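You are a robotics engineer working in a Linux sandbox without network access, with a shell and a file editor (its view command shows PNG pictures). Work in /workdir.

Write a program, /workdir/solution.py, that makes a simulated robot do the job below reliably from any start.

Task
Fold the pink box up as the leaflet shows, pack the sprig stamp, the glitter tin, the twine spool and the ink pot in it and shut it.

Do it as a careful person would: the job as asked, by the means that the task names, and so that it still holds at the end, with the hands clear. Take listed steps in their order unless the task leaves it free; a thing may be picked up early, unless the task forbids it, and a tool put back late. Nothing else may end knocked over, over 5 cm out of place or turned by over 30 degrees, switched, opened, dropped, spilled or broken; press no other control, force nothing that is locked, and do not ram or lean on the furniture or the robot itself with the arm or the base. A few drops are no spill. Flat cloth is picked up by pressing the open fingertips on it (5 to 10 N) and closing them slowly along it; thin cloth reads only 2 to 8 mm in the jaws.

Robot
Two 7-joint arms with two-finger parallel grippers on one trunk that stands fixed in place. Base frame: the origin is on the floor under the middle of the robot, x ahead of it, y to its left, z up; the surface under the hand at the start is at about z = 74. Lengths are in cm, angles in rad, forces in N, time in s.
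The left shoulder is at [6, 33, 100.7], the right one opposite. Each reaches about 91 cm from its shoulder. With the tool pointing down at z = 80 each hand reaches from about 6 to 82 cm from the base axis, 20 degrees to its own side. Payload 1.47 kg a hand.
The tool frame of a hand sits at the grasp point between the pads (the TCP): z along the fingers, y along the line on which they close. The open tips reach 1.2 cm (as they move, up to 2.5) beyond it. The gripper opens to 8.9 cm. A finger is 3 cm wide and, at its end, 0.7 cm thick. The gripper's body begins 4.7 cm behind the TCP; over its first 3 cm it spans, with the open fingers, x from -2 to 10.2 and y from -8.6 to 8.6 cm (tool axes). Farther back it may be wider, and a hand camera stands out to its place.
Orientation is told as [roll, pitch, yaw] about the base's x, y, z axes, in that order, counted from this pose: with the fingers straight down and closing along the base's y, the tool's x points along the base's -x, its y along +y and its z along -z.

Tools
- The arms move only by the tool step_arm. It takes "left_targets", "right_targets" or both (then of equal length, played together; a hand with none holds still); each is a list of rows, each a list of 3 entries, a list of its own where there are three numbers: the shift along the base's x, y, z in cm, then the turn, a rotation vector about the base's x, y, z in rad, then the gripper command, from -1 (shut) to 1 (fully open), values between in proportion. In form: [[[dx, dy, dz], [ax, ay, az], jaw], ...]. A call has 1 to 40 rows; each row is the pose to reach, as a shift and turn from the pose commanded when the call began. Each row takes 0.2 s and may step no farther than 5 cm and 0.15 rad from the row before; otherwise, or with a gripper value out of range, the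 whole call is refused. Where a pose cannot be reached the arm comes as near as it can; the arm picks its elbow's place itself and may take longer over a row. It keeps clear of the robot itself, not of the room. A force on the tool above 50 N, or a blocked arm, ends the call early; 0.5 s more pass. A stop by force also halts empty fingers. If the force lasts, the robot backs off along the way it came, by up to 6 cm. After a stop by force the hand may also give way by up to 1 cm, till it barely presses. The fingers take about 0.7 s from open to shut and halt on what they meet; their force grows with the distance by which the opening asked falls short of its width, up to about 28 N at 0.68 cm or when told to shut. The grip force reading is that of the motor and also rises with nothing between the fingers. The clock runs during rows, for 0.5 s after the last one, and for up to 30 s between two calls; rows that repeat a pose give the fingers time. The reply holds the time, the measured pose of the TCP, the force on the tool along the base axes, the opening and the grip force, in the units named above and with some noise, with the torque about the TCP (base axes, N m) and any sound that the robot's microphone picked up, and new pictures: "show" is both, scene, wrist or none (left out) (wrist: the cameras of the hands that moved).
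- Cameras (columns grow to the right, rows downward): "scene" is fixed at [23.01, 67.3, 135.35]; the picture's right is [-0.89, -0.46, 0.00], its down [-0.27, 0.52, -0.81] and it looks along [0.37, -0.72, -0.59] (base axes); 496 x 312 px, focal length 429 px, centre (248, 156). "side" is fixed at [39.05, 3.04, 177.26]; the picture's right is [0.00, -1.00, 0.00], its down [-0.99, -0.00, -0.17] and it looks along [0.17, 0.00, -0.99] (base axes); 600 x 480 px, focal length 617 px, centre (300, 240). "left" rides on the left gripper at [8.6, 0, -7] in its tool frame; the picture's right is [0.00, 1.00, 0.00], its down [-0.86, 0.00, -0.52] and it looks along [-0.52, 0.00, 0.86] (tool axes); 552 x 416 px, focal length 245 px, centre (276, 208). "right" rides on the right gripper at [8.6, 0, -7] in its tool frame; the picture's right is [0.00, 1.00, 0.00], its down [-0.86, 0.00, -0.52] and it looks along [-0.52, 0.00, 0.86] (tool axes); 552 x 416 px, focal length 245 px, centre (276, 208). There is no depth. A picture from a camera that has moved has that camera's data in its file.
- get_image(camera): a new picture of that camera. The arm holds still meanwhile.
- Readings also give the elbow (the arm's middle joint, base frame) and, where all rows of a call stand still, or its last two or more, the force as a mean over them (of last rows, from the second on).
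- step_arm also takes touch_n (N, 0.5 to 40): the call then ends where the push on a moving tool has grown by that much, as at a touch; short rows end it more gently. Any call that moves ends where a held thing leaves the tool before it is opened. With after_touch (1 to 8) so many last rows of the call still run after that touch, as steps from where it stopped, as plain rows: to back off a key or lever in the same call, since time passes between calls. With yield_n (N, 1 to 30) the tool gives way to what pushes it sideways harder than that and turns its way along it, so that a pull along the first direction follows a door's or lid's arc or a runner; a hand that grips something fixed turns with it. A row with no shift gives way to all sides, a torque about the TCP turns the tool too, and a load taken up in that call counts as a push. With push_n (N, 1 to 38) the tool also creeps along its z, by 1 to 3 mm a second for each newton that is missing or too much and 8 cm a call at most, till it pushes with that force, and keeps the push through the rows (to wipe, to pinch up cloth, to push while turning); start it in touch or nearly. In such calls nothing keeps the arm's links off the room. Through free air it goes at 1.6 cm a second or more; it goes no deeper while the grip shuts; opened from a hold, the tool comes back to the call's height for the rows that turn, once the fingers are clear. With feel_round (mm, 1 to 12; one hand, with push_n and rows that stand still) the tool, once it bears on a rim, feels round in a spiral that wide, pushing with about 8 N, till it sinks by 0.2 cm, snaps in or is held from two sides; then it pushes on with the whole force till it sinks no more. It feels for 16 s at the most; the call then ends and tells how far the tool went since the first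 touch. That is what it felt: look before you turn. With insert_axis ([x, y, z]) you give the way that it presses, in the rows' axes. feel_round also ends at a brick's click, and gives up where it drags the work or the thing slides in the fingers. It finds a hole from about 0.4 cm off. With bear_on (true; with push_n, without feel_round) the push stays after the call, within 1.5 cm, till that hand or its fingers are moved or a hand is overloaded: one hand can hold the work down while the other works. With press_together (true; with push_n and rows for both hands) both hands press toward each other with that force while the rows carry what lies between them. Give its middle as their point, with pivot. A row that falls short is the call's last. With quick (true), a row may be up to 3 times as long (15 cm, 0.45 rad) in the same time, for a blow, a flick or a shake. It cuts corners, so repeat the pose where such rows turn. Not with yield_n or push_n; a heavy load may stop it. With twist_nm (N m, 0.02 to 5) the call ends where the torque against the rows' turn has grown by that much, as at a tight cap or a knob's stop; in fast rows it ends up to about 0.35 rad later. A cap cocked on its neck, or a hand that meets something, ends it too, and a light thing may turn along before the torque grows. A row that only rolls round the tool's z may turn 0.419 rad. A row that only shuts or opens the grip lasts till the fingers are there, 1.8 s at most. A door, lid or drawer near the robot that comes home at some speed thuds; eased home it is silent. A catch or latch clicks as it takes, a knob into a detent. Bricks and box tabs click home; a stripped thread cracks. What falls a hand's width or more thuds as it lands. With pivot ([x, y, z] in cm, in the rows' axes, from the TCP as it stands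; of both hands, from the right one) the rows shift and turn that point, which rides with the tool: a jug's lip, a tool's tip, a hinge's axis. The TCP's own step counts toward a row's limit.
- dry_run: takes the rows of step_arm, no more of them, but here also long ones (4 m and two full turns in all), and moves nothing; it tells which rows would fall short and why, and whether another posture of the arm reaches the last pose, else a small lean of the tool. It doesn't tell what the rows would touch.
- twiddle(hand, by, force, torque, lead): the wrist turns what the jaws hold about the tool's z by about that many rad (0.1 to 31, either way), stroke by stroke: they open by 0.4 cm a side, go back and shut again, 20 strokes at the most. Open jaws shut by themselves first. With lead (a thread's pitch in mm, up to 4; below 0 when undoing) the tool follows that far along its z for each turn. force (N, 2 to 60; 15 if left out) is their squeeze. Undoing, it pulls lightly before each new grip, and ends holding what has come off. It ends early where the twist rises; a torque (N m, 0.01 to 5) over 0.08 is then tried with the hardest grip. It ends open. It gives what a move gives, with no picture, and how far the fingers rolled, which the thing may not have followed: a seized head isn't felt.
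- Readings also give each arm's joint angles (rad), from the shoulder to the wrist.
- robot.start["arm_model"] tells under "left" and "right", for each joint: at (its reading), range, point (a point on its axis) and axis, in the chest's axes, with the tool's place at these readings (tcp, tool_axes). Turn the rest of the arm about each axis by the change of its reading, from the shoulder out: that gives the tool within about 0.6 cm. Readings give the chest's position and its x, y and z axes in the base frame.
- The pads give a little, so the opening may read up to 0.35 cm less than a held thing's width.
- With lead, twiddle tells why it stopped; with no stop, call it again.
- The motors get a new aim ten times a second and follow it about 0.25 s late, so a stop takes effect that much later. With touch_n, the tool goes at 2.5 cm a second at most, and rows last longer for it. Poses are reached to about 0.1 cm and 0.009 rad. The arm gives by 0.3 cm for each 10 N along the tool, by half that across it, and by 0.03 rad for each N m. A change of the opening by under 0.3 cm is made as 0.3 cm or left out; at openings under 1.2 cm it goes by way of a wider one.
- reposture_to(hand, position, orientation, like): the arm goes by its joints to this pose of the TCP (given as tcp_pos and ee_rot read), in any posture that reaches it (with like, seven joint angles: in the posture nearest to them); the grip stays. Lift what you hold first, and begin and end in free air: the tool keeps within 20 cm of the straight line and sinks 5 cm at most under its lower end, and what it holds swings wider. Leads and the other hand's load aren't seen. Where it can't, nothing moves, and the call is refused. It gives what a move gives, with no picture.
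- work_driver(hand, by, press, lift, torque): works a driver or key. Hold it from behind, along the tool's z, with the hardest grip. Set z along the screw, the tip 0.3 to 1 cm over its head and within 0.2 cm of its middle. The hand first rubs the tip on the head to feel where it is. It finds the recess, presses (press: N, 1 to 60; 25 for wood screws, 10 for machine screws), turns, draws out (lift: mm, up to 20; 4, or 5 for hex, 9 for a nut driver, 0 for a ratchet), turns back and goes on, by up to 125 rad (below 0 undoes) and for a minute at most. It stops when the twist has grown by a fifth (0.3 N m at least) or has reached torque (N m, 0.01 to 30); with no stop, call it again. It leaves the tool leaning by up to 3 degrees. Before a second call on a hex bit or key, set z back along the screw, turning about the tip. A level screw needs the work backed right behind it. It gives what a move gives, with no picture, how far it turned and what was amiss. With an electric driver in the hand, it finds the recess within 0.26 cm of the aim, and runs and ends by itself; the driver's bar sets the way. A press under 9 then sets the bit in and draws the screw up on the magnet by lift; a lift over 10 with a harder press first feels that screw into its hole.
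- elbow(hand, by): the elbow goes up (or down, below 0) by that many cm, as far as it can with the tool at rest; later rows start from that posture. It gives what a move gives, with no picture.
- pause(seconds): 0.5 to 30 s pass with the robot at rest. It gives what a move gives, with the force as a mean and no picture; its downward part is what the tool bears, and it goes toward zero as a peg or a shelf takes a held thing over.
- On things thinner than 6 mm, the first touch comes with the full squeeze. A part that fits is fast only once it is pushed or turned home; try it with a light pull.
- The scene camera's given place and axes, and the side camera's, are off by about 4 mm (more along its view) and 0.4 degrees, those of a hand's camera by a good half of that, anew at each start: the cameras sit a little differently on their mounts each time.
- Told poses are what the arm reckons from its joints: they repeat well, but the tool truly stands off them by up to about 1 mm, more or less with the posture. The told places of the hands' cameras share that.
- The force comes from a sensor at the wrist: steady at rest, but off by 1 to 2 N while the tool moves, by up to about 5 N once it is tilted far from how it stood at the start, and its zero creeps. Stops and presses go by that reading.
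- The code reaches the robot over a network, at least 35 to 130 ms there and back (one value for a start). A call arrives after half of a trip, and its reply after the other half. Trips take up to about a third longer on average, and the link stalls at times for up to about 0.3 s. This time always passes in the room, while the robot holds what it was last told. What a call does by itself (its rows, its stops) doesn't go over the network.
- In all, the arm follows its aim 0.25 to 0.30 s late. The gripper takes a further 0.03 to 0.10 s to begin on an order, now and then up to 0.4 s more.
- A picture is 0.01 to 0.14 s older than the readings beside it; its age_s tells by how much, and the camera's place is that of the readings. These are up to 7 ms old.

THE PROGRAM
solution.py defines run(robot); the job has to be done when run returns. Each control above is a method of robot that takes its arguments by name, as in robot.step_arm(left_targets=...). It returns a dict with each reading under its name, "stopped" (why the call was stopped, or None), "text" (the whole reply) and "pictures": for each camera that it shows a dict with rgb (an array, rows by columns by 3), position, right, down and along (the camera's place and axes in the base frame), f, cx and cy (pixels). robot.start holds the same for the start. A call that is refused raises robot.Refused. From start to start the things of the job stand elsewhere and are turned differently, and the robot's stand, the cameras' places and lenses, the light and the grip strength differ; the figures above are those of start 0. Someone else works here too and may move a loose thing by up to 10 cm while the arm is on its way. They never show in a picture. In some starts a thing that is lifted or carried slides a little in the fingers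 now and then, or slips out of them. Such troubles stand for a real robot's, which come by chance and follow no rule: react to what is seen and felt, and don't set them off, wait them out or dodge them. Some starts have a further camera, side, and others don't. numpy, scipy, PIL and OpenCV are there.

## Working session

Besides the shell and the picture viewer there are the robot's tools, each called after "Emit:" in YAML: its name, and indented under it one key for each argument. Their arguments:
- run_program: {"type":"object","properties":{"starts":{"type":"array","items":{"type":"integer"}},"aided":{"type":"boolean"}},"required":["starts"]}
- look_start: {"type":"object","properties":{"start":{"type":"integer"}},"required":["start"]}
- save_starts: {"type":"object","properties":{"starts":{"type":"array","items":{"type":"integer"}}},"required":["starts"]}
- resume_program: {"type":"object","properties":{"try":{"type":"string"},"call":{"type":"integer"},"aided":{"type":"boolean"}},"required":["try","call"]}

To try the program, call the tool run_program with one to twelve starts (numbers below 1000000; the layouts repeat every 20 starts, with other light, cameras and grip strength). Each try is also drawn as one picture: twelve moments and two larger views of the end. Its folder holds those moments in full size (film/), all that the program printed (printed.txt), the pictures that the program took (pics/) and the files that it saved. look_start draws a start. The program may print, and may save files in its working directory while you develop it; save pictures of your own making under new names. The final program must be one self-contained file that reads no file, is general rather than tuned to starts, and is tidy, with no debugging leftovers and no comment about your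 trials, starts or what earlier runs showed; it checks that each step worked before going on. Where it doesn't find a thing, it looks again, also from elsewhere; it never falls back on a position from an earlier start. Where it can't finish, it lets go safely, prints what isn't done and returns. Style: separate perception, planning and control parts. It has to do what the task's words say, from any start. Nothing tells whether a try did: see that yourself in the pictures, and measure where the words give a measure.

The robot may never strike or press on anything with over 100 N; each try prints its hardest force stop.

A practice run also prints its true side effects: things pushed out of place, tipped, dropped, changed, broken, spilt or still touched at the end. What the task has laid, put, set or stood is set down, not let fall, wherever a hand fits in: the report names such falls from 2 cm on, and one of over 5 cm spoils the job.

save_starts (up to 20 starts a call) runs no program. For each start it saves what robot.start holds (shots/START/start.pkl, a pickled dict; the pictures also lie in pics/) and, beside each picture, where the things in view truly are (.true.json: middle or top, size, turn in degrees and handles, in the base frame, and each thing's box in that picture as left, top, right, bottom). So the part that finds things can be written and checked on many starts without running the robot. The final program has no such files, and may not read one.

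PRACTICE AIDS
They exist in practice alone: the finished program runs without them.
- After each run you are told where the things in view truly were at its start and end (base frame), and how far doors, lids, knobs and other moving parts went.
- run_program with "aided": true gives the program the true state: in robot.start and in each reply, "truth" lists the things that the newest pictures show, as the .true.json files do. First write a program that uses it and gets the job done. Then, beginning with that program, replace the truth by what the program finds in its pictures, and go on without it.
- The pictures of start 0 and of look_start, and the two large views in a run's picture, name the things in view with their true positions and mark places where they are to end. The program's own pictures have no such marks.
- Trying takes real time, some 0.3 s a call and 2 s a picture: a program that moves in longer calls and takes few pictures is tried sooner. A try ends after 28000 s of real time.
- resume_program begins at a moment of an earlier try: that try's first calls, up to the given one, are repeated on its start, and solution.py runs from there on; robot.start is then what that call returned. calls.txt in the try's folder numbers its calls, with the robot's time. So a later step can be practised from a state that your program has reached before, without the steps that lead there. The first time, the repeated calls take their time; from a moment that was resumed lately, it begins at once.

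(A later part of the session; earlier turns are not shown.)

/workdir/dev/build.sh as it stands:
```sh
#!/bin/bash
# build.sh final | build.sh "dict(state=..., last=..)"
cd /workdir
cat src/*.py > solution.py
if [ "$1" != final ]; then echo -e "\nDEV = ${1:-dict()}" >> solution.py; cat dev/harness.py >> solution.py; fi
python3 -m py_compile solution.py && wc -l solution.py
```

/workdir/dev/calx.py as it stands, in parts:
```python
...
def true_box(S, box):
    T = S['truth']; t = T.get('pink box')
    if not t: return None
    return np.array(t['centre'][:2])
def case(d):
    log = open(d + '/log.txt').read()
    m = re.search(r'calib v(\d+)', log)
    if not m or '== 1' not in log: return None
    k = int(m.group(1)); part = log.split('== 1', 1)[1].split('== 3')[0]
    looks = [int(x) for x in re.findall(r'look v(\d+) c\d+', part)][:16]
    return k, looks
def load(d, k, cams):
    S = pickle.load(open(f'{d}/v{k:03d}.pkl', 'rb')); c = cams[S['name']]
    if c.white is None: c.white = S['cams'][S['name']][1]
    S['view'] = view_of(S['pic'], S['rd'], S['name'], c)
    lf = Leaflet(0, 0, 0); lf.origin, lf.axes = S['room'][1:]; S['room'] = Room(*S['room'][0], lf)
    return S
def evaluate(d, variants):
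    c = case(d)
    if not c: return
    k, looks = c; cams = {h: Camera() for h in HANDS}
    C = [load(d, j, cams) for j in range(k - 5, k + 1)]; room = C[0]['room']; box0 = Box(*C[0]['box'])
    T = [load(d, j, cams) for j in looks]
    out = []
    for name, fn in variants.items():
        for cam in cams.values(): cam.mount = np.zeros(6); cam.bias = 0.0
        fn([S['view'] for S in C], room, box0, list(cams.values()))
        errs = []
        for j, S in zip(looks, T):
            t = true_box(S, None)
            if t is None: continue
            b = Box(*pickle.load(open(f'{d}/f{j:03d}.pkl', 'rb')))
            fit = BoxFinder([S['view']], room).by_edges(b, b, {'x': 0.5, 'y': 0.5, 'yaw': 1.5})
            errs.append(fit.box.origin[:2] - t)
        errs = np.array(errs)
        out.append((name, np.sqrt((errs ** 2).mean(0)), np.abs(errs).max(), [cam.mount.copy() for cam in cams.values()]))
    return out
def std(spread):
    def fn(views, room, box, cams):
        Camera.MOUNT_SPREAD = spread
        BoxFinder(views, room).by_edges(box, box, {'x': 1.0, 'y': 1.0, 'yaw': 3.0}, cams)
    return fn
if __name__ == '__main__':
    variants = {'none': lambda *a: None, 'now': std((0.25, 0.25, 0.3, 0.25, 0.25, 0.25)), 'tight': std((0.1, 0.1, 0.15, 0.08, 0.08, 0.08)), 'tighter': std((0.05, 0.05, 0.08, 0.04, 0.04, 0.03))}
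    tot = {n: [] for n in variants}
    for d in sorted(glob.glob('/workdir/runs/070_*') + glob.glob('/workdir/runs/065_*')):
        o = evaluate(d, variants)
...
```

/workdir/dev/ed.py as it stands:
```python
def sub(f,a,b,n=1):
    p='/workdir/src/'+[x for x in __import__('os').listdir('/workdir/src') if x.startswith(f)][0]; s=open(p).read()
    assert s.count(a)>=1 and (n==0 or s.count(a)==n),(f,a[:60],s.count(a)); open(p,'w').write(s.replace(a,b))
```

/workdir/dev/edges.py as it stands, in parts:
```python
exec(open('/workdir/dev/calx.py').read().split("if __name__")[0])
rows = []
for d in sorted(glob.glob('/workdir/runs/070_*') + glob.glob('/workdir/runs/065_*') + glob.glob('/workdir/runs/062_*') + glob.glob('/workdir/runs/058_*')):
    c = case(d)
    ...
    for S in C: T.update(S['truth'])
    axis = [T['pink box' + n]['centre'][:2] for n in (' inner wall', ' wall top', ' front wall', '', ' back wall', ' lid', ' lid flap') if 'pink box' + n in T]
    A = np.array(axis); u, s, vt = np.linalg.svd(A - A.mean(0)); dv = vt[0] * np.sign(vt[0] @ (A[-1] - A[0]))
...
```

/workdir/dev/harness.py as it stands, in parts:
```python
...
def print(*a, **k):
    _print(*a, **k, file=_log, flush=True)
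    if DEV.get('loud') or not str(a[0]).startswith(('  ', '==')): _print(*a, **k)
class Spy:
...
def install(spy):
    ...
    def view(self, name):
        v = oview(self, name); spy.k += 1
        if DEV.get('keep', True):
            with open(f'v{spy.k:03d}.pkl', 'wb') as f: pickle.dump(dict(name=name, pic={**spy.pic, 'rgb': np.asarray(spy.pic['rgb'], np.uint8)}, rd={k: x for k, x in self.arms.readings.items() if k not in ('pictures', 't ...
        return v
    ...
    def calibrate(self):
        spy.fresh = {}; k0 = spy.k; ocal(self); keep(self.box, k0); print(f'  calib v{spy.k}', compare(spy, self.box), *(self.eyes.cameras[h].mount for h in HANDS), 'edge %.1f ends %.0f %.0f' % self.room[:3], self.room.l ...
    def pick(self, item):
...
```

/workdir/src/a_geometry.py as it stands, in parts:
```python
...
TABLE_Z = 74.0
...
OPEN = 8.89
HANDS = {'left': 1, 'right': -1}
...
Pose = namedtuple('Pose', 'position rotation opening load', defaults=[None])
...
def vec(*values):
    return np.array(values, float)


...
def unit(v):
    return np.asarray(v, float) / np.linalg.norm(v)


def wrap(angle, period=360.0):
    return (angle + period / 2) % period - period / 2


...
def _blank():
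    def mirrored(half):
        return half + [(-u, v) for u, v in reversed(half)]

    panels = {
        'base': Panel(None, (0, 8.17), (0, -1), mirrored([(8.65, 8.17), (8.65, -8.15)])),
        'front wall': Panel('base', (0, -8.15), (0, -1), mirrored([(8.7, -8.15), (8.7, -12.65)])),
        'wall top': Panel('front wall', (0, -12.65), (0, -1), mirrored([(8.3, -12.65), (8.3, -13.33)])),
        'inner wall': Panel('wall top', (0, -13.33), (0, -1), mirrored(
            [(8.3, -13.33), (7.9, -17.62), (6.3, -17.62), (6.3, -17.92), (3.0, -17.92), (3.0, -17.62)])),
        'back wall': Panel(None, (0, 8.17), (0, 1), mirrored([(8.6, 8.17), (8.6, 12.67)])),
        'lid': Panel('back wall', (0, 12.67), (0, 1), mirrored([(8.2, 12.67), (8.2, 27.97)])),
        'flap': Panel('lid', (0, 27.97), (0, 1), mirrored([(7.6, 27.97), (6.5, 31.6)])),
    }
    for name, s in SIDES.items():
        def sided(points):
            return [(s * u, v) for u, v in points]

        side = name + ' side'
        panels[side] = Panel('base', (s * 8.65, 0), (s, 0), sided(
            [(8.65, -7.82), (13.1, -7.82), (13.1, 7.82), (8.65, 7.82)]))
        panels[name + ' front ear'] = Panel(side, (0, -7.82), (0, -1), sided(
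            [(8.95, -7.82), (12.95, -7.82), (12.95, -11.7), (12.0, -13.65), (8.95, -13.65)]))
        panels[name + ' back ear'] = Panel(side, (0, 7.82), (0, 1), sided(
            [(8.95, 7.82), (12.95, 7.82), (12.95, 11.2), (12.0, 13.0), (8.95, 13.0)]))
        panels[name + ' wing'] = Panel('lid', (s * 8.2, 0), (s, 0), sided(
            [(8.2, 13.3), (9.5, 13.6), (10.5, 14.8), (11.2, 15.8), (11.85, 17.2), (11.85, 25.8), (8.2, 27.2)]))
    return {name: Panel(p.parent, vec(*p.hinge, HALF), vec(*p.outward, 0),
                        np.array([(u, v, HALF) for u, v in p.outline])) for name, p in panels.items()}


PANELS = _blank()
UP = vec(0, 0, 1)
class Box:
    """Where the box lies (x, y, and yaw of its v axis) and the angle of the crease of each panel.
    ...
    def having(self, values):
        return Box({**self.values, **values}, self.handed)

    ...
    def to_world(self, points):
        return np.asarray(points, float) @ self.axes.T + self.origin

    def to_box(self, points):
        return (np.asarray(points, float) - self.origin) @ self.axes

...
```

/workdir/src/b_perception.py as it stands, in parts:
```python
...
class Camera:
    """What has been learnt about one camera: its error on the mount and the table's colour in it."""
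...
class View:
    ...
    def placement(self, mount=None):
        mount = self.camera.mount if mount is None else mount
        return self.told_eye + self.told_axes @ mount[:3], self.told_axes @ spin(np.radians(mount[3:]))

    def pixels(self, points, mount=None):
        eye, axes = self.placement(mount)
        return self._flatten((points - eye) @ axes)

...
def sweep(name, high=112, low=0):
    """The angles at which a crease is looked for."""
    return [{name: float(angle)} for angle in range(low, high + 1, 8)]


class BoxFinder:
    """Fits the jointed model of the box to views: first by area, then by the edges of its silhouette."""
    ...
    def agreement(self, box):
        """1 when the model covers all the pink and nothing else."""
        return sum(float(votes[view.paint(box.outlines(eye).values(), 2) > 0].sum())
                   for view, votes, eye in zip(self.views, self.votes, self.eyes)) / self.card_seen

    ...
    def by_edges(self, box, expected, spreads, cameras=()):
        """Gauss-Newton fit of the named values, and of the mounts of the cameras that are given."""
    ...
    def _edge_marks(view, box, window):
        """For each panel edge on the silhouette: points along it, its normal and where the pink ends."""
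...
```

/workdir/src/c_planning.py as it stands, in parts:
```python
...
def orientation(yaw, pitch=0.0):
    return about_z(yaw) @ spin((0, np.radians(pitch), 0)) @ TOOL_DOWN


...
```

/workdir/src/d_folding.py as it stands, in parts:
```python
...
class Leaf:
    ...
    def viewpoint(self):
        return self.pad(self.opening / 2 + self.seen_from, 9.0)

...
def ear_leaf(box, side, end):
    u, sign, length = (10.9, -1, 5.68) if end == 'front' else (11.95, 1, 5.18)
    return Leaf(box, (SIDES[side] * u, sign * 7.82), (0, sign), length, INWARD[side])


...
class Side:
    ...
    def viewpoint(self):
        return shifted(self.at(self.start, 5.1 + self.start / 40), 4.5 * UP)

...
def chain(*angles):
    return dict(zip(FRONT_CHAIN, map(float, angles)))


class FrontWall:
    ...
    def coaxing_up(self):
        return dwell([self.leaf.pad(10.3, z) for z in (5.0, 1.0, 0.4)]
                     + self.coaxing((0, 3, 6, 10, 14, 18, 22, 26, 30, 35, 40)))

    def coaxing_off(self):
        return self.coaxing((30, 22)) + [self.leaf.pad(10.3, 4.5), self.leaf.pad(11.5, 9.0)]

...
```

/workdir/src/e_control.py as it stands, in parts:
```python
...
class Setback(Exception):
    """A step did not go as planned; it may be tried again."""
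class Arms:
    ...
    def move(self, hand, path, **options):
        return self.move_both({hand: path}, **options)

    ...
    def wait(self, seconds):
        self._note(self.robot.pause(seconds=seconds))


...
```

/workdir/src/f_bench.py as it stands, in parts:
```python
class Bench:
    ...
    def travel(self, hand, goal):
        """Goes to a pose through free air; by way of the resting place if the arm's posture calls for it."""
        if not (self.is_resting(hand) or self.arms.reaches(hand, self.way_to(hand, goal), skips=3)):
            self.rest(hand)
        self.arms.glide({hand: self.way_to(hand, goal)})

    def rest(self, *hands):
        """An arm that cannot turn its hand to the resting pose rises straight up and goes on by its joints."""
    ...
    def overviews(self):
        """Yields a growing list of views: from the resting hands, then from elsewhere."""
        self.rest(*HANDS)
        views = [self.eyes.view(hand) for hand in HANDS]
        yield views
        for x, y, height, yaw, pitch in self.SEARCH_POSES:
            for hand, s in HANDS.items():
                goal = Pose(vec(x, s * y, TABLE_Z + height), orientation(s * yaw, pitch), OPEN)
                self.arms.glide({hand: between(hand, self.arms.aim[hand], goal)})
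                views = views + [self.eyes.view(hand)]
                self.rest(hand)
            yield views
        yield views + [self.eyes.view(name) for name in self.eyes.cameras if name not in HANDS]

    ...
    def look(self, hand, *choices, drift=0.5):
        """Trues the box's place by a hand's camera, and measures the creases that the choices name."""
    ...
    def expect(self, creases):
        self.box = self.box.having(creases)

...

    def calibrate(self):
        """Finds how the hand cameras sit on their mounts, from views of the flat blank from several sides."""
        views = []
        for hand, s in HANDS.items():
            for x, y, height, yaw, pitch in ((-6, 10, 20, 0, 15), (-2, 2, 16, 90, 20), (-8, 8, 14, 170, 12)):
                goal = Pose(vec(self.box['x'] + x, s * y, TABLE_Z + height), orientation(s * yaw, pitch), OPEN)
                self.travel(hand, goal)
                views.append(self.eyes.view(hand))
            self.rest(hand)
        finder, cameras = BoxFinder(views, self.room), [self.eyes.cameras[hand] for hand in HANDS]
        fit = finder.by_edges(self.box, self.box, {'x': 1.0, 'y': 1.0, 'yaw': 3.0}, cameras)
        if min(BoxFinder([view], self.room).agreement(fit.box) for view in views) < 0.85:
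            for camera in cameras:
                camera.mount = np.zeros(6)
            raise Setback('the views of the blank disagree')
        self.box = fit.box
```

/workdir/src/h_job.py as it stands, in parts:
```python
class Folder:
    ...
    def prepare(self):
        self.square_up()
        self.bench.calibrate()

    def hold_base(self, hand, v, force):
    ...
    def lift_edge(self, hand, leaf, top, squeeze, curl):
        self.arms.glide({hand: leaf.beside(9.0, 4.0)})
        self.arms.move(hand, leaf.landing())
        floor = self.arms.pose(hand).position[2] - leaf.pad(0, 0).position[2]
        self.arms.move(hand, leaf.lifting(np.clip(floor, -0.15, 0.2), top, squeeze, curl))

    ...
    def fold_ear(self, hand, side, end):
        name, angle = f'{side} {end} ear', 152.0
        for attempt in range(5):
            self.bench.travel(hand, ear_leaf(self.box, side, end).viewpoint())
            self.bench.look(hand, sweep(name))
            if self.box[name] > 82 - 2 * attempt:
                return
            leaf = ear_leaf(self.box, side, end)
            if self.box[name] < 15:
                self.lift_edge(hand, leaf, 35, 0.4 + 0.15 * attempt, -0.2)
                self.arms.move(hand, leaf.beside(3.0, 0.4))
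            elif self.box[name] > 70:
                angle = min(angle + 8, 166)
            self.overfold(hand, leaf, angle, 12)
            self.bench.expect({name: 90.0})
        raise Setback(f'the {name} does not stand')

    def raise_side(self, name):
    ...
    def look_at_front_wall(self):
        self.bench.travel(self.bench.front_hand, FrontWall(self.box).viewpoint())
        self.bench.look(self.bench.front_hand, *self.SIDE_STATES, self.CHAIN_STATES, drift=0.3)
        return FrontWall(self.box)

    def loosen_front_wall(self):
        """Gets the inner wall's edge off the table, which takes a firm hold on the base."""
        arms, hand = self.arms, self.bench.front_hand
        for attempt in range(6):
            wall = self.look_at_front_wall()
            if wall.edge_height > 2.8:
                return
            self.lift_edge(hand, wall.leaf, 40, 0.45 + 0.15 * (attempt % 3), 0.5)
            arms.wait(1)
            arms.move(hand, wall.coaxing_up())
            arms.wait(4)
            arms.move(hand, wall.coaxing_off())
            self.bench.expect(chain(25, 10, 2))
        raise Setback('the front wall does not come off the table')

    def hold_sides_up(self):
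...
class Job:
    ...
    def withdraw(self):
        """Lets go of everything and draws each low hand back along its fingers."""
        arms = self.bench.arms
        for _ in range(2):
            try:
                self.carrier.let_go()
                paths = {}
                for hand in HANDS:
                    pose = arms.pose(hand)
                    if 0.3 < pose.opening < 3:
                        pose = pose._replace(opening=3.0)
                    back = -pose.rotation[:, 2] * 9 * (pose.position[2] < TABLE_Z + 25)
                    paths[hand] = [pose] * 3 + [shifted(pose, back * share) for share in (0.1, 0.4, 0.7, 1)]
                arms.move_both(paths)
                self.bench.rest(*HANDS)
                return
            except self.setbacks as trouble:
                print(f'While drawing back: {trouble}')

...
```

```bash
cd /workdir; cat > dev/edges2.py <<'E'
exec(open('/workdir/dev/calx.py').read().split("if __name__")[0])
rows = []; seenstart = set()
for d in sorted(glob.glob('/workdir/runs/070_*') + glob.glob('/workdir/runs/065_*') + glob.glob('/workdir/runs/062_*') + glob.glob('/workdir/runs/058_*'), reverse=True):
    c = case(d); st = d.split('start')[-1]
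    if not c or st in seenstart: continue
    seenstart.add(st)
    k, looks = c; cams = {h: Camera() for h in HANDS}
    C = [load(d, j, cams) for j in range(k - 5, k + 1)]; T = {}
    for S in C: T.update(S['truth'])
    axis = [T['pink box' + n]['centre'][:2] for n in (' inner wall', ' wall top', ' front wall', '', ' back wall', ' lid', ' lid flap') if 'pink box' + n in T]
    A = np.array(axis); u, s, vt = np.linalg.svd(A - A.mean(0)); dv = vt[0] * np.sign(vt[0] @ (A[-1] - A[0]))
    o = np.array(T['pink box']['centre'][:2]); o = A.mean(0) + dv * ((o - A.mean(0)) @ dv)
    box = Box({'x': o[0], 'y': o[1], 'yaw': np.degrees(np.arctan2(dv[1], dv[0]))})
    for i, S in enumerate(C):
        v = S['view']; eye = v.placement()[0]; e = box.to_box(eye)
        for name, flat, normal, seen in BoxFinder._edge_marks(v, box, 7):
            if len(flat) < 2: continue
            dd = unit((flat[-1] - flat[0]) * (1, 1, 0)); n = np.array([dd[1], -dd[0], 0])
            if n @ (flat.mean(0) - PANELS[name].outline.mean(0)) < 0: n = -n
            mid = flat.mean(0); s = 1 if mid[0] >= 0 else -1
            key = (name.replace('near ', '').replace('far ', ''), round(n[0] * s, 1) + 0.0, round(n[1], 1) + 0.0, round(mid[1] * 2) / 2 if name == 'inner wall' and abs(n[1]) > .9 and 0 else 0, name == 'inner wall' and mid[1] < -17.8)
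            for part in np.array_split(np.arange(len(flat)), 1 + len(flat) // 7):
                f, sn = flat[part], seen[part]
                def miss(f=f, b=box, m=np.zeros(6)): return ((v.pixels(b.to_world(f), m) - sn) @ normal)
                m0 = miss(); J = lambda **k: float((miss(**k) - m0).mean() / 0.02)
                slope = ((e - f) @ n / (e[2] - 0.3)).mean()
                rows.append(dict(st=st, cam=S['name'], view=i, key=key, r=float(np.median(m0)), n=len(f), slope=slope,
                                 Jm=[J(m=0.02 * x) for x in np.eye(6)], Jb=[J(b=box.having({q: box[q] + 0.02})) for q in ('x', 'y', 'yaw')],
                                 Je=J(f=f + 0.02 * n), Jh=J(f=f + 0.02 * UP), rad=float((((v.pixels(box.to_world(f)) - v.centre) @ normal) * (np.linalg.norm(v.pixels(box.to_world(f)) - v.centre, axis=1) / v.focal) ** 2).mean())))
pickle.dump(rows, open('/tmp/edges2.pkl', 'wb')); print(len(rows), sorted(seenstart))
E
python3 dev/edges2.py; cat > dev/edges3.py <<'E'
import pickle, numpy as np
np.set_printoptions(precision=3, suppress=True, linewidth=200)
R = pickle.load(open('/tmp/edges2.pkl', 'rb'))
def solve(globs, show=True):
    idx = {}; sig = []
    def col(k, s):
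        if k not in idx: idx[k] = len(idx); sig.append(s)
        return idx[k]
    ent = []
    for r in R:
        e = {}
        for j in range(6):
            e[col(('m', r['st'], r['cam'], j), 0.14)] = r['Jm'][j]
            if 'mount' in globs: e[col(('gm', j), 0.5)] = r['Jm'][j]
        for j in range(3): e[col(('b', r['st'], j), (0.03, 0.03, 0.08)[j])] = r['Jb'][j]
        e[col(('px', r['st'], r['cam']), 0.2)] = 1
        if 'edge' in globs: e[col(('e', r['key']), 0.3)] = r['Je']
        if 'h' in globs: e[col(('h', r['slope'] > 0), 0.3)] = r['Jh']
        if 'px' in globs: e[col(('gpx',), 2)] = 1
        if 'rad' in globs: e[col(('rad',), 0.1)] = r['rad']
        if 'rads' in globs: e[col(('rs', r['st'], r['cam']), 0.02)] = r['rad']
        ent.append(e)
    A = np.zeros((len(R), len(idx)))
    for i, e in enumerate(ent): A[i, list(e)] = list(e.values())
    y = -np.array([r['r'] for r in R]); w = np.ones(len(R)); sig = np.array(sig)
    for _ in range(5):
        x = np.linalg.solve(A.T @ (A * w[:, None]) / 0.4 ** 2 + np.diag(sig ** -2.), A.T @ (w * y) / 0.4 ** 2); res = A @ x - y; w = 1 / (1 + (res / 0.6) ** 2)
    M = np.array([[x[idx[('m', *k[1:3], j)]] for j in range(6)] for k in idx if k[0] == 'm' and k[3] == 0])
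    print(globs, 'mad px %.3f' % (1.48 * np.median(np.abs(res))), 'mount sd', M.std(0), 'mean', M.mean(0))
    if show:
        for k in sorted((k for k in idx if k[0] not in ('m', 'b', 'px', 'rs')), key=str): print('  ', k, '%.3f' % x[idx[k]])
        if 'rads' in globs: print(np.array([x[idx[k]] for k in idx if k[0] == 'rs']))
solve(()); solve(('edge',), False); solve(('edge', 'px'), False); solve(('edge', 'px', 'h'), False); solve(('edge', 'px', 'h', 'mount'), False); solve(('edge', 'px', 'h', 'mount', 'rad'));  solve(('edge', 'px', 'h', 'rad', 'rads'), False)
E
python3 dev/edges3.py
```

```text
3266 ['0', '10', '11', '12', '13', '14', '15', '16', '17', '18', '2', '20', '21', '3', '36', '4', '5', '6', '7', '8', '9']
() mad px 0.518 mount sd [0.176 0.126 0.278 0.229 0.187 0.252] mean [ 0.043  0.045  0.084  0.01  -0.017  0.034]
('edge',) mad px 0.355 mount sd [0.181 0.123 0.285 0.231 0.181 0.269] mean [ 0.051  0.042  0.01   0.006 -0.029  0.036]
('edge', 'px') mad px 0.352 mount sd [0.181 0.123 0.284 0.23  0.18  0.269] mean [ 0.051  0.029  0.013 -0.023 -0.029  0.037]
('edge', 'px', 'h') mad px 0.347 mount sd [0.181 0.123 0.284 0.229 0.18  0.269] mean [ 0.05   0.031  0.013 -0.019 -0.027  0.038]
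('edge', 'px', 'h', 'mount') mad px 0.348 mount sd [0.18  0.122 0.283 0.23  0.178 0.269] mean [ 0.  0.  0. -0. -0.  0.]
('edge', 'px', 'h', 'mount', 'rad') mad px 0.347 mount sd [0.18  0.122 0.284 0.23  0.177 0.269] mean [ 0.  0.  0. -0. -0.  0.]
   ('e', ('back ear', np.float64(0.0), np.float64(1.0), 0, False)) 0.066
   ('e', ('back ear', np.float64(0.9), np.float64(0.5), 0, False)) -0.038
   ('e', ('back ear', np.float64(1.0), np.float64(0.0), 0, False)) -0.001
   ('e', ('flap', np.float64(0.0), np.float64(1.0), 0, False)) 0.039
   ('e', ('flap', np.float64(1.0), np.float64(0.3), 0, False)) 0.092
   ('e', ('front ear', np.float64(-1.0), np.float64(0.0), 0, False)) -0.082
   ('e', ('front ear', np.float64(0.0), np.float64(-1.0), 0, False)) 0.022
   ('e', ('front ear', np.float64(0.9), np.float64(-0.4), 0, False)) -0.035
   ('e', ('front ear', np.float64(1.0), np.float64(0.0), 0, False)) -0.010
   ('e', ('front wall', np.float64(0.0), np.float64(-1.0), 0, False)) 0.025
   ('e', ('inner wall', np.float64(0.0), np.float64(-1.0), 0, np.False_)) -0.002
   ('e', ('inner wall', np.float64(0.0), np.float64(-1.0), 0, np.True_)) -0.014
   ('e', ('inner wall', np.float64(1.0), np.float64(-0.1), 0, np.False_)) 0.098
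   ('e', ('lid', np.float64(0.0), np.float64(1.0), 0, False)) 0.037
   ('e', ('lid', np.float64(1.0), np.float64(0.0), 0, False)) 0.102
   ('e', ('side', np.float64(1.0), np.float64(0.0), 0, False)) 0.036
   ('e', ('wing', np.float64(0.2), np.float64(-1.0), 0, False)) -0.055
   ('e', ('wing', np.float64(0.4), np.float64(0.9), 0, False)) 0.097
   ('e', ('wing', np.float64(0.8), np.float64(-0.6), 0, False)) -0.078
   ('e', ('wing', np.float64(0.9), np.float64(-0.4), 0, False)) -0.062
   ('e', ('wing', np.float64(1.0), np.float64(0.0), 0, False)) 0.045
   ('gm', 0) 0.064
   ('gm', 1) 0.016
   ('gm', 2) 0.023
   ('gm', 3) -0.029
   ('gm', 4) -0.052
   ('gm', 5) 0.049
   ('gpx',) 0.210
   ('h', np.False_) -0.026
   ('h', np.True_) -0.124
   ('rad',) 0.001
('edge', 'px', 'h', 'rad', 'rads') mad px 0.342 mount sd [0.18  0.124 0.262 0.228 0.16  0.269] mean [ 0.044  0.024  0.006 -0.018 -0.017  0.038]
```

```bash
cd /workdir; cp -r src /tmp/src_078; python3 - <<'E'
exec(open('/workdir/dev/ed.py').read())
sub('a', "[(8.3, -13.33), (7.9, -17.62),", "[(8.4, -13.33), (8.0, -17.62),")
sub('a', "mirrored([(8.2, 12.67), (8.2, 27.97)])", "mirrored([(8.3, 12.67), (8.3, 27.97)])")
sub('a', "mirrored([(7.6, 27.97), (6.5, 31.6)])", "mirrored([(7.7, 27.97), (6.58, 31.64)])")
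sub('a', "(13.1, -7.82), (13.1, 7.82)", "(13.14, -7.82), (13.14, 7.82)")
sub('a', "[(8.95, -7.82), (12.95, -7.82), (12.95, -11.7), (12.0, -13.65), (8.95, -13.65)]", "[(9.0, -7.82), (12.95, -7.82), (12.95, -11.62), (11.95, -13.67), (9.0, -13.67)]")
sub('a', "[(8.95, 7.82), (12.95, 7.82), (12.95, 11.2), (12.0, 13.0), (8.95, 13.0)]", "[(9.0, 7.82), (12.95, 7.82), (12.95, 11.12), (11.93, 13.06), (9.0, 13.06)]")
sub('a', "[(8.2, 13.3), (9.5, 13.6), (10.5, 14.8), (11.2, 15.8), (11.85, 17.2), (11.85, 25.8), (8.2, 27.2)]", "[(8.2, 13.35), (9.45, 13.65), (10.45, 14.85), (11.15, 15.85), (11.9, 17.4), (11.9, 25.9), (8.2, 27.3)]")
s = open('dev/calx.py').read()
s = s.replace("C = [load(d, j, cams) for j in range(k - 5, k + 1)]; room = C[0]['room']; box0 = Box(*C[0]['box'])", "C = [load(d, j, cams) for j in range(k - 7, k + 1)]; room = C[-1]['room']; box0 = Box(*C[-1]['box'])")
s = s.replace("def std(spread):", "def std(spread, first=2):").replace("BoxFinder(views, room).by_edges(box, box, {'x': 1.0", "BoxFinder(views[first:], room).by_edges(box, box, {'x': 1.0")
s = s.replace("variants = {'none': lambda *a: None, 'now': std((0.25, 0.25, 0.3, 0.25, 0.25, 0.25)), 'tight': std((0.1, 0.1, 0.15, 0.08, 0.08, 0.08)), 'tighter': std((0.05, 0.05, 0.08, 0.04, 0.04, 0.03))}", "variants = {'now': std((0.25, 0.25, 0.3, 0.25, 0.25, 0.25)), 'now8': std((0.25, 0.25, 0.3, 0.25, 0.25, 0.25), 0), 'tight': std((0.07, 0.07, 0.12, 0.07, 0.07, 0.07)), 'tight8': std((0.07, 0.07, 0.12, 0.07, 0.07, 0.07), 0)}")
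open('dev/calx.py', 'w').write(s)
E
time python3 dev/calx.py
```

```text
065_start10 now [0.06 0.17] 0.38 | now8 [0.09 0.13] 0.29 | tight [0.09 0.13] 0.33 | tight8 [0.1  0.12] 0.30
065_start11 now [0.05 0.12] 0.22 | now8 [0.06 0.12] 0.21 | tight [0.06 0.1 ] 0.15 | tight8 [0.06 0.1 ] 0.16
065_start13 now [0.06 0.13] 0.29 | now8 [0.06 0.11] 0.33 | tight [0.06 0.11] 0.29 | tight8 [0.07 0.11] 0.30
065_start15 now [0.11 0.27] 0.43 | now8 [0.12 0.23] 0.39 | tight [0.12 0.24] 0.49 | tight8 [0.13 0.24] 0.39
/065_start2 now [0.09 0.25] 0.41 | now8 [0.08 0.23] 0.42 | tight [0.12 0.19] 0.31 | tight8 [0.09 0.23] 0.44
/065_start3 now [0.06 0.16] 0.22 | now8 [0.06 0.13] 0.18 | tight [0.07 0.12] 0.18 | tight8 [0.06 0.12] 0.17
/065_start4 now [0.1  0.18] 0.31 | now8 [0.1  0.14] 0.25 | tight [0.11 0.14] 0.25 | tight8 [0.11 0.11] 0.21
/065_start5 now [0.09 0.17] 0.35 | now8 [0.09 0.14] 0.29 | tight [0.09 0.13] 0.28 | tight8 [0.09 0.12] 0.26
/065_start6 now [0.1  0.17] 0.24 | now8 [0.1  0.13] 0.21 | tight [0.1  0.13] 0.23 | tight8 [0.1  0.12] 0.23
/065_start7 now [0.07 0.16] 0.23 | now8 [0.08 0.12] 0.19 | tight [0.08 0.13] 0.17 | tight8 [0.08 0.11] 0.17
070_start14 now [0.12 0.19] 0.34 | now8 [0.12 0.13] 0.25 | tight [0.13 0.13] 0.28 | tight8 [0.15 0.1 ] 0.27
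070_start15 now [0.11 0.29] 0.48 | now8 [0.11 0.25] 0.40 | tight [0.11 0.25] 0.49 | tight8 [0.12 0.25] 0.41
070_start17 now [0.05 0.13] 0.27 | now8 [0.05 0.13] 0.29 | tight [0.05 0.12] 0.25 | tight8 [0.05 0.12] 0.27
/070_start2 now [0.09 0.21] 0.38 | now8 [0.07 0.17] 0.36 | tight [0.12 0.15] 0.28 | tight8 [0.08 0.17] 0.36
070_start20 now [0.09 0.09] 0.19 | now8 [0.09 0.08] 0.17 | tight [0.09 0.08] 0.15 | tight8 [0.09 0.08] 0.16
070_start21 now [0.18 0.2 ] 0.44 | now8 [0.2  0.22] 0.48 | tight [0.19 0.18] 0.46 | tight8 [0.18 0.18] 0.44
070_start36 now [0.13 0.28] 0.43 | now8 [0.15 0.23] 0.33 | tight [0.14 0.23] 0.35 | tight8 [0.15 0.19] 0.26
/070_start4 now [0.09 0.16] 0.27 | now8 [0.11 0.12] 0.21 | tight [0.11 0.12] 0.21 | tight8 [0.12 0.1 ] 0.18
/070_start9 now [0.06 0.09] 0.16 | now8 [0.06 0.09] 0.16 | tight [0.06 0.11] 0.18 | tight8 [0.06 0.11] 0.18
now [0.09 0.18 0.32]
now8 [0.09 0.15 0.29]
tight [0.1  0.15 0.28]
tight8 [0.1  0.14 0.27]
real	3m14.120s
user	3m11.045s
sys	0m1.238s
```

```bash
cd /workdir; for r in 065_start{2,3,4,5,6,7,10,11,13,15} 070_start{2,4,9,14,15,17,20,21,36}; do echo -n "$r $(grep -m1 -A1 '^== 1' runs/$r/log.txt | grep -o 'box \[[^]]*\] [0-9.-]*' | awk '{print $NF}') "; sed -n '/^== 1/,/^== 2/p' runs/$r/log.txt | grep -E "look.* (Ffe|Nfe|Fbe|Nbe)=-?[0-9]/" | sed -E 's/.*err uv \[ *([-0-9.]+) +([-0-9.]+) *\].* (Ffe|Nfe|Fbe|Nbe)=-?[0-9]\/.*/\3 \1 \2/' | awk '!s[$1]++{printf "%s %+.2f %+.2f | ", $1,$2,$3}'; echo; done
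```

```text
065_start2 273.6 Ffe +0.06 -0.37 | Nfe +0.01 +0.20 | Fbe -0.10 +0.05 | Nbe -0.13 +0.41 | 
065_start3 91.8 Ffe +0.10 -0.06 | Nfe -0.03 -0.09 | Fbe +0.09 +0.23 | Nbe -0.09 -0.18 | 
065_start4 269.6 Ffe +0.15 -0.26 | Nfe -0.06 +0.14 | Fbe -0.01 -0.26 | Nbe -0.16 +0.24 | 
065_start5 269.8 Ffe +0.04 -0.21 | Nfe -0.06 +0.19 | Fbe -0.02 -0.30 | Nbe -0.16 +0.14 | 
065_start6 267.6 Ffe -0.03 +0.16 | Nfe -0.10 -0.13 | Fbe +0.06 +0.28 | Nbe +0.03 -0.16 | 
065_start7 266.8 Ffe +0.03 +0.01 | Nfe -0.04 +0.22 | Fbe -0.10 -0.10 | Nbe -0.13 +0.22 | 
065_start10 271.4 Ffe +0.13 -0.17 | Nfe +0.01 +0.12 | Fbe -0.00 -0.31 | Nbe -0.07 +0.17 | 
065_start11 272.2 Ffe +0.08 -0.12 | Nfe -0.04 +0.21 | Fbe +0.02 -0.14 | Nbe -0.16 +0.07 | 
065_start13 266.5 Ffe +0.10 -0.07 | Nfe -0.00 +0.06 | Fbe -0.03 -0.09 | Nbe -0.08 +0.16 | 
065_start15 86.5 Ffe +0.14 -0.03 | Nfe -0.09 +0.38 | Fbe -0.01 -0.19 | Nbe -0.22 +0.33 | 
070_start2 273.3 Ffe +0.02 -0.35 | Nfe -0.01 +0.21 | Fbe -0.09 +0.10 | Nbe -0.06 +0.26 | 
070_start4 269.2 Ffe +0.21 -0.23 | Nfe +0.01 +0.18 | Fbe -0.05 -0.18 | Nbe -0.13 +0.17 | 
070_start9 86.7 Ffe +0.11 +0.11 | Nfe -0.06 +0.14 | Fbe +0.07 -0.03 | Nbe -0.01 -0.02 | 
070_start14 267.7 Ffe -0.02 +0.32 | Nfe -0.09 -0.10 | Fbe +0.24 +0.22 | Nbe +0.10 -0.21 | 
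070_start15 86.8 Ffe +0.13 -0.09 | Nfe -0.03 +0.39 | Fbe -0.03 -0.17 | Nbe -0.20 +0.37 | 
070_start17 271.5 Ffe +0.00 -0.12 | Nfe +0.02 +0.14 | Fbe +0.01 +0.14 | Nbe -0.11 +0.19 | 
070_start20 268.2 Ffe +0.14 -0.01 | Nfe +0.03 +0.06 | Fbe +0.18 +0.22 | Nbe +0.01 +0.02 | 
070_start21 267.3 Ffe +0.39 -0.35 | Nfe +0.03 -0.07 | Fbe -0.05 +0.06 | Nbe -0.08 +0.21 | 
070_start36 273.4 Ffe -0.07 +0.21 | Nfe -0.08 -0.19 | Fbe +0.22 +0.42 | Nbe +0.07 -0.22 | 
```

```bash
cd /workdir; python3 dev/edges2.py; cat >> dev/edges3.py <<'E'
E
sed -i 's/^solve(()).*$//; s/    if show:/    if show:\n        for st in sorted({r["st"] for r in R}, key=int): print(st, *(np.array([x[idx[("m", st, c, j)]] for j in range(6)]).round(2) for c in ("left", "right")), np.array([x[idx[("b", st, j)]] for j in range(3)]).round(2), np.array([x[idx[("px", st, c)]] for c in ("left", "right")]).round(2))/' dev/edges3.py; echo "solve(('px','h'))" >> dev/edges3.py; sed -i 's/r\[.cam.\], j), 0.14)/r["cam"], j), 0.25)/' dev/edges3.py; python3 dev/edges3.py
```

```text
3225 ['0', '10', '11', '12', '13', '14', '15', '16', '17', '18', '2', '20', '21', '3', '36', '4', '5', '6', '7', '8', '9']
('px', 'h') mad px 0.341 mount sd [0.209 0.136 0.3   0.273 0.235 0.293] mean [ 0.057  0.025  0.013 -0.032 -0.04   0.044]
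0 [ 0.28  0.21  0.51  0.66 -0.28  0.35] [ 0.15 -0.05 -0.19 -0.43 -0.47  0.6 ] [ 0.06  0.01 -0.36] [-0.52  0.32]
2 [ 0.29  0.21 -0.51 -0.02 -0.32  0.18] [ 0.24 -0.23  0.09 -0.35  0.05  0.38] [ 0.02  0.02 -0.19] [-0.24  0.42]
3 [ 0.28 -0.08  0.13 -0.02 -0.32  0.17] [ 0.07 -0.03 -0.36 -0.49  0.19 -0.02] [ 0.02 -0.1  -0.15] [-0.31  0.33]
4 [0.17 0.2  0.26 0.13 0.04 0.41] [ 0.09  0.04 -0.17 -0.14 -0.5   0.24] [ 0.02  0.02 -0.21] [-0.32  0.2 ]
5 [ 0.36  0.24  0.01  0.21 -0.03  0.42] [ 0.4   0.02  0.04 -0.43 -0.31  0.17] [-0.    0.   -0.22] [-0.22  0.41]
6 [-0.2  -0.12 -0.37 -0.35  0.08 -0.16] [-0.25  0.11  0.11  0.23  0.22 -0.03] [-0.03  0.06  0.31] [ 0.36 -0.27]
7 [ 0.13  0.31 -0.19 -0.01 -0.04  0.04] [ 0.03 -0.08 -0.09 -0.11 -0.15  0.  ] [-0.03 -0.08 -0.18] [-0.36  0.17]
8 [ 0.13  0.07  0.12  0.16 -0.06  0.08] [ 0.36 -0.04 -0.24 -0.08 -0.16  0.57] [-0.   -0.05 -0.17] [-0.42  0.18]
9 [-0.13  0.02 -0.56  0.04  0.17  0.53] [ 0.14 -0.01 -0.31  0.13 -0.26  0.21] [-0.    0.05 -0.  ] [-0.04 -0.15]
10 [ 0.21  0.02  0.35  0.34 -0.21  0.16] [ 0.43 -0.21  0.56 -0.04 -0.1   0.39] [ 0.07  0.04 -0.27] [-0.19  0.27]
11 [ 0.14  0.13 -0.08  0.1  -0.16  0.03] [ 0.35 -0.08 -0.29 -0.23 -0.48  0.01] [-0.02  0.01 -0.18] [-0.26  0.34]
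12 [-0.17 -0.21 -0.42 -0.41  0.47 -0.32] [ 0.03  0.17  0.21  0.19 -0.23 -0.4 ] [0.01 0.07 0.3 ] [ 0.65 -0.24]
13 [ 0.12  0.17  0.23 -0.09 -0.11  0.44] [-0.04  0.    0.41 -0.24 -0.25  0.05] [ 0.02  0.01 -0.25] [-0.16  0.3 ]
14 [-0.06 -0.21  0.15 -0.22 -0.01 -0.3 ] [-0.11  0.24 -0.15  0.43  0.15 -0.25] [0.02 0.02 0.26] [ 0.31 -0.3 ]
15 [-0.16  0.04  0.34 -0.62  0.33 -0.42] [-0.07 -0.09 -0.01  0.33 -0.09 -0.19] [-0.02  0.11  0.24] [ 0.44 -0.61]
16 [-0.41  0.11  0.51 -0.14  0.27 -0.25] [-0.    0.03  0.14  0.22  0.26 -0.43] [ 0.01 -0.02  0.23] [ 0.19 -0.25]
17 [-0.2   0.02 -0.11 -0.14 -0.14 -0.01] [ 0.19  0.14  0.34 -0.09 -0.06  0.11] [ 0.05 -0.01 -0.05] [-0.07  0.12]
18 [ 0.06 -0.11 -0.21 -0.2   0.32  0.05] [-0.2  -0.01  0.02  0.16  0.14 -0.28] [-0.01  0.02  0.22] [ 0.15 -0.02]
20 [-0.05 -0.1   0.56  0.09 -0.05 -0.03] [ 0.06 -0.03  0.16  0.05  0.23 -0.36] [0.05 0.03 0.01] [ 0.2  -0.14]
21 [ 0.32  0.17  0.26  0.36 -0.06  0.33] [-0.    0.13  0.05 -0.2  -0.18  0.17] [-0.05 -0.13 -0.08] [-0.06  0.15]
36 [-0.28 -0.14 -0.45 -0.35  0.05 -0.42] [-0.29  0.06 -0.32  0.23  0.34 -0.33] [-0.01  0.04  0.29] [ 0.29 -0.61]
   ('gpx',) 0.136
   ('h', np.False_) 0.012
   ('h', np.True_) -0.095
```

```bash
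cd /workdir; cat > dev/calx2.py <<'E'
exec(open('/workdir/dev/calx.py').read().split("if __name__")[0])
MID = {'': (0, 0), ' front wall': (0, -10.41), ' wall top': (0, -13.0), ' inner wall': (0, -15.5), ' back wall': (0, 10.41), ' lid': (0, 20.32), ' lid flap': (0, 29.73), ' left side': (10.91, 0), ' right side': (-10.91, 0), ' left lid wing': (9.91, 20.62), ' right lid wing': (-9.91, 20.62)}
def truth_box(T, guess):
    P, Q = [], []
    for n, m in MID.items():
        t = T.get('pink box' + n)
        if t and abs(t.get('now', 0)) < 1.5:
            l = guess.to_box(t['centre']); P.append((abs(m[0]) * np.sign(l[0]), m[1], 0)); Q.append(t['centre'][:2])
    if len(P) < 3: return None
    from scipy.optimize import least_squares
    f = lambda x: (guess.having(dict(x=x[0], y=x[1], yaw=x[2])).to_world(P)[:, :2] - Q).ravel()
    x = least_squares(f, [guess['x'], guess['y'], guess['yaw']]).x
    return guess.having(dict(x=x[0], y=x[1], yaw=x[2]))
def evaluate(d, variants):
    c = case(d)
    if not c: return
    k, looks = c; cams = {h: Camera() for h in HANDS}
    C = [load(d, j, cams) for j in range(k - 7, k + 1)]; room = C[-1]['room']; box0 = Box(*C[-1]['box'])
    T = [load(d, j, cams) for j in looks[:12]]; out = []
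    for name, fn in variants.items():
        for cam in cams.values(): cam.mount = np.zeros(6)
        fn([S['view'] for S in C], room, box0, list(cams.values())); errs = []
        for j, S in zip(looks, T):
            b = Box(*pickle.load(open(f'{d}/f{j:03d}.pkl', 'rb'))); t = truth_box(S['truth'], b)
            if t is None: continue
            fit = BoxFinder([S['view']], room).by_edges(b, b, {'x': 0.5, 'y': 0.5, 'yaw': 1.5})
            p = np.array(S['rd'][S['name'] + '_tcp_pos'])
            errs.append([*(t.to_box(p) - fit.box.to_box(p))[:2], wrap(fit.box['yaw'] - t['yaw'])])
        errs = np.array(errs); out.append((name, np.sqrt((errs ** 2).mean(0)), np.abs(errs[:, :2]).max()))
    return out
def each(spread, rest=True):
    def fn(views, room, box, cams):
        Camera.MOUNT_SPREAD = spread
        for cam in cams: BoxFinder([v for v in views[0 if rest else 2:] if v.camera is cam], room).by_edges(box, box, {'x': 1.0, 'y': 1.0, 'yaw': 3.0}, [cam])
    return fn
if __name__ == '__main__':
    W, M = (0.25, 0.25, 0.3, 0.25, 0.25, 0.25), (0.1, 0.1, 0.15, 0.1, 0.1, 0.1)
    variants = {'now': std(W), 'each': each(W), 'eachM': each(M), 'each3M': each(M, False)}
    tot = {n: [] for n in variants}
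    for d in sorted(glob.glob('/workdir/runs/070_*') + glob.glob('/workdir/runs/065_*')):
        o = evaluate(d, variants)
        if not o: continue
        print(d[-11:], ' | '.join(f'{n} {r} {m:.2f}' for n, r, m in o), flush=True)
        for n, r, m in o: tot[n].append([*r, m])
    for n in tot: print(n, np.mean(tot[n], 0))
E
time python3 dev/calx2.py
```

```text
065_start10 now [0.1  0.12 0.42] 0.23 | each [0.09 0.07 0.1 ] 0.17 | eachM [0.1  0.07 0.1 ] 0.19 | each3M [0.09 0.07 0.11] 0.18
065_start11 now [0.08 0.1  0.33] 0.15 | each [0.07 0.09 0.22] 0.14 | eachM [0.07 0.09 0.18] 0.17 | each3M [0.07 0.1  0.16] 0.18
065_start13 now [0.08 0.1  0.41] 0.31 | each [0.07 0.09 0.25] 0.28 | eachM [0.07 0.09 0.26] 0.28 | each3M [0.07 0.09 0.27] 0.27
065_start15 now [0.17 0.2  0.61] 0.34 | each [0.15 0.15 0.09] 0.24 | eachM [0.15 0.16 0.11] 0.25 | each3M [0.15 0.16 0.16] 0.25
/065_start2 now [0.12 0.2  0.51] 0.29 | each [0.11 0.17 0.09] 0.23 | eachM [0.11 0.16 0.05] 0.25 | each3M [0.11 0.16 0.11] 0.27
/065_start3 now [0.07 0.13 0.3 ] 0.19 | each [0.06 0.11 0.19] 0.20 | eachM [0.07 0.12 0.2 ] 0.20 | each3M [0.07 0.11 0.19] 0.20
/065_start4 now [0.14 0.1  0.55] 0.26 | each [0.14 0.02 0.19] 0.23 | eachM [0.13 0.03 0.13] 0.23 | each3M [0.13 0.03 0.14] 0.23
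/065_start5 now [0.1  0.12 0.49] 0.19 | each [0.09 0.08 0.16] 0.16 | eachM [0.09 0.08 0.17] 0.16 | each3M [0.09 0.08 0.18] 0.17
/065_start6 now [0.13 0.11 0.51] 0.23 | each [0.11 0.06 0.1 ] 0.18 | eachM [0.12 0.07 0.11] 0.20 | each3M [0.12 0.07 0.17] 0.21
/065_start7 now [0.09 0.11 0.38] 0.15 | each [0.09 0.05 0.12] 0.13 | eachM [0.08 0.06 0.13] 0.14 | each3M [0.09 0.06 0.17] 0.14
070_start14 now [0.16 0.14 0.46] 0.27 | each [0.14 0.07 0.15] 0.21 | eachM [0.15 0.07 0.12] 0.23 | each3M [0.15 0.07 0.11] 0.24
070_start15 now [0.17 0.23 0.7 ] 0.47 | each [0.16 0.14 0.15] 0.26 | eachM [0.16 0.15 0.15] 0.27 | each3M [0.15 0.15 0.13] 0.26
070_start17 now [0.05 0.13 0.18] 0.22 | each [0.05 0.11 0.07] 0.21 | eachM [0.05 0.11 0.1 ] 0.19 | each3M [0.05 0.11 0.11] 0.19
/070_start2 now [0.1  0.18 0.44] 0.29 | each [0.09 0.15 0.07] 0.23 | eachM [0.09 0.15 0.06] 0.22 | each3M [0.09 0.15 0.13] 0.24
070_start20 now [0.08 0.11 0.07] 0.22 | each [0.08 0.1  0.17] 0.16 | eachM [0.08 0.1  0.21] 0.15 | each3M [0.08 0.1  0.3 ] 0.15
070_start21 now [0.19 0.19 0.27] 0.42 | each [0.17 0.13 0.29] 0.32 | eachM [0.17 0.14 0.27] 0.33 | each3M [0.17 0.14 0.26] 0.33
070_start36 now [0.18 0.2  0.59] 0.28 | each [0.16 0.09 0.12] 0.22 | eachM [0.16 0.09 0.09] 0.22 | each3M [0.16 0.09 0.11] 0.22
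/070_start4 now [0.13 0.11 0.52] 0.22 | each [0.12 0.04 0.12] 0.19 | eachM [0.12 0.05 0.11] 0.20 | each3M [0.12 0.05 0.12] 0.20
/070_start9 now [0.05 0.07 0.17] 0.10 | each [0.04 0.08 0.17] 0.12 | eachM [0.05 0.09 0.19] 0.15 | each3M [0.04 0.09 0.37] 0.16
now [0.11 0.14 0.42 0.25]
each [0.11 0.1  0.15 0.2 ]
eachM [0.11 0.1  0.14 0.21]
each3M [0.1  0.1  0.17 0.21]
real	2m48.898s
user	2m43.304s
sys	0m0.614s
```

```bash
cd /workdir; python3 - <<'E'
exec(open('/workdir/dev/ed.py').read())
s = open('src/f_bench.py').read()
i = s.index("    def calibrate(self):")
s = s[:i] + '''    def calibrate(self, hand):
        """Finds how a hand's camera sits on its mount, from views of the flat blank from several sides."""
        s, camera, views = HANDS[hand], self.eyes.cameras[hand], [self.eyes.view(hand)]
        for x, y, height, yaw, pitch in ((-6, 10, 20, 0, 15), (-2, 2, 16, 90, 20), (-8, 8, 14, 170, 12)):
            self.travel(hand, Pose(vec(self.box['x'] + x, s * y, TABLE_Z + height), orientation(s * yaw, pitch), OPEN))
            views.append(self.eyes.view(hand))
        self.rest(hand)
        fit = BoxFinder(views, self.room).by_edges(self.box, self.box, {'x': 1.0, 'y': 1.0, 'yaw': 3.0}, [camera])
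        if min(BoxFinder([view], self.room).agreement(fit.box) for view in views[1:]) < 0.85:
            camera.mount = np.zeros(6)
            raise Setback('the views of the blank disagree')
        self.box = fit.box
'''
open('src/f_bench.py', 'w').write(s)
sub('h', """        self.bench.calibrate()
""", """        for hand in HANDS:
            self.bench.calibrate(hand)
""")
s = open('dev/harness.py').read()
s = s.replace("def calibrate(self):\n        spy.fresh = {}; k0 = spy.k; ocal(self);", "def calibrate(self, hand):\n        spy.fresh = {}; k0 = spy.k; ocal(self, hand);").replace("*(self.eyes.cameras[h].mount for h in HANDS), 'edge", "self.eyes.cameras[hand].mount, 'edge")
open('dev/harness.py', 'w').write(s)
# front wall lift schedule
sub('h', """        for attempt in range(6):
            wall = self.look_at_front_wall()
            if wall.edge_height > 2.8:
                return
            self.lift_edge(hand, wall.leaf, 40, 0.45 + 0.15 * (attempt % 3), 0.5)
            arms.wait(1)
            arms.move(hand, wall.coaxing_up())
            arms.wait(4)
            arms.move(hand, wall.coaxing_off())
            self.bench.expect(chain(25, 10, 2))
        raise Setback('the front wall does not come off the table')
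""", """        lifts = [(0.55, 1.1), (0.6, 1.7), (0.7, 2.2), (0.8, 1.0), (0.6, 2.6), (0.9, 1.7)]
        while (wall := self.look_at_front_wall()).edge_height < 2.8:
            if not lifts:
                raise Setback('the front wall does not come off the table')
            self.lift_edge(hand, wall.leaf, 40, *lifts.pop(0))
            arms.wait(1)
            arms.move(hand, wall.coaxing_up())
            arms.wait(4)
            arms.move(hand, wall.coaxing_off())
            self.bench.expect(chain(25, 10, 2))
""")
sub('h', """        for attempt in range(5):
            self.bench.travel(hand, ear_leaf(self.box, side, end).viewpoint())
            self.bench.look(hand, sweep(name))
            if self.box[name] > 82 - 2 * attempt:
                return
            leaf = ear_leaf(self.box, side, end)
            if self.box[name] < 15:
                self.lift_edge(hand, leaf, 35, 0.4 + 0.15 * attempt, -0.2)
""", """        for attempt in range(6):
            self.bench.travel(hand, ear_leaf(self.box, side, end).viewpoint())
            self.bench.look(hand, sweep(name))
            if self.box[name] > 82 - 2 * attempt:
                return
            if attempt == 5:
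                raise Setback(f'the {name} does not stand')
            leaf = ear_leaf(self.box, side, end)
            if self.box[name] < 15:
                self.lift_edge(hand, leaf, 35, 0.45 + 0.15 * attempt, -0.2)
""")
sub('h', """            self.bench.expect({name: 90.0})
        raise Setback(f'the {name} does not stand')
""", """            self.bench.expect({name: 90.0})
""")
E
python3 --version
dev/build.sh "dict(retries=4)"
```

```text
Python 3.13.15
2212 solution.py
```

```bash
cd /workdir; python3 - <<'E'
exec(open('/workdir/dev/ed.py').read())
sub('f', """        s, camera, views = HANDS[hand], self.eyes.cameras[hand], [self.eyes.view(hand)]
""", """        self.rest(*HANDS)
        s, camera, views = HANDS[hand], self.eyes.cameras[hand], [self.eyes.view(hand)]
""")
E
dev/build.sh "dict(retries=4)"
```

```text
2213 solution.py
```

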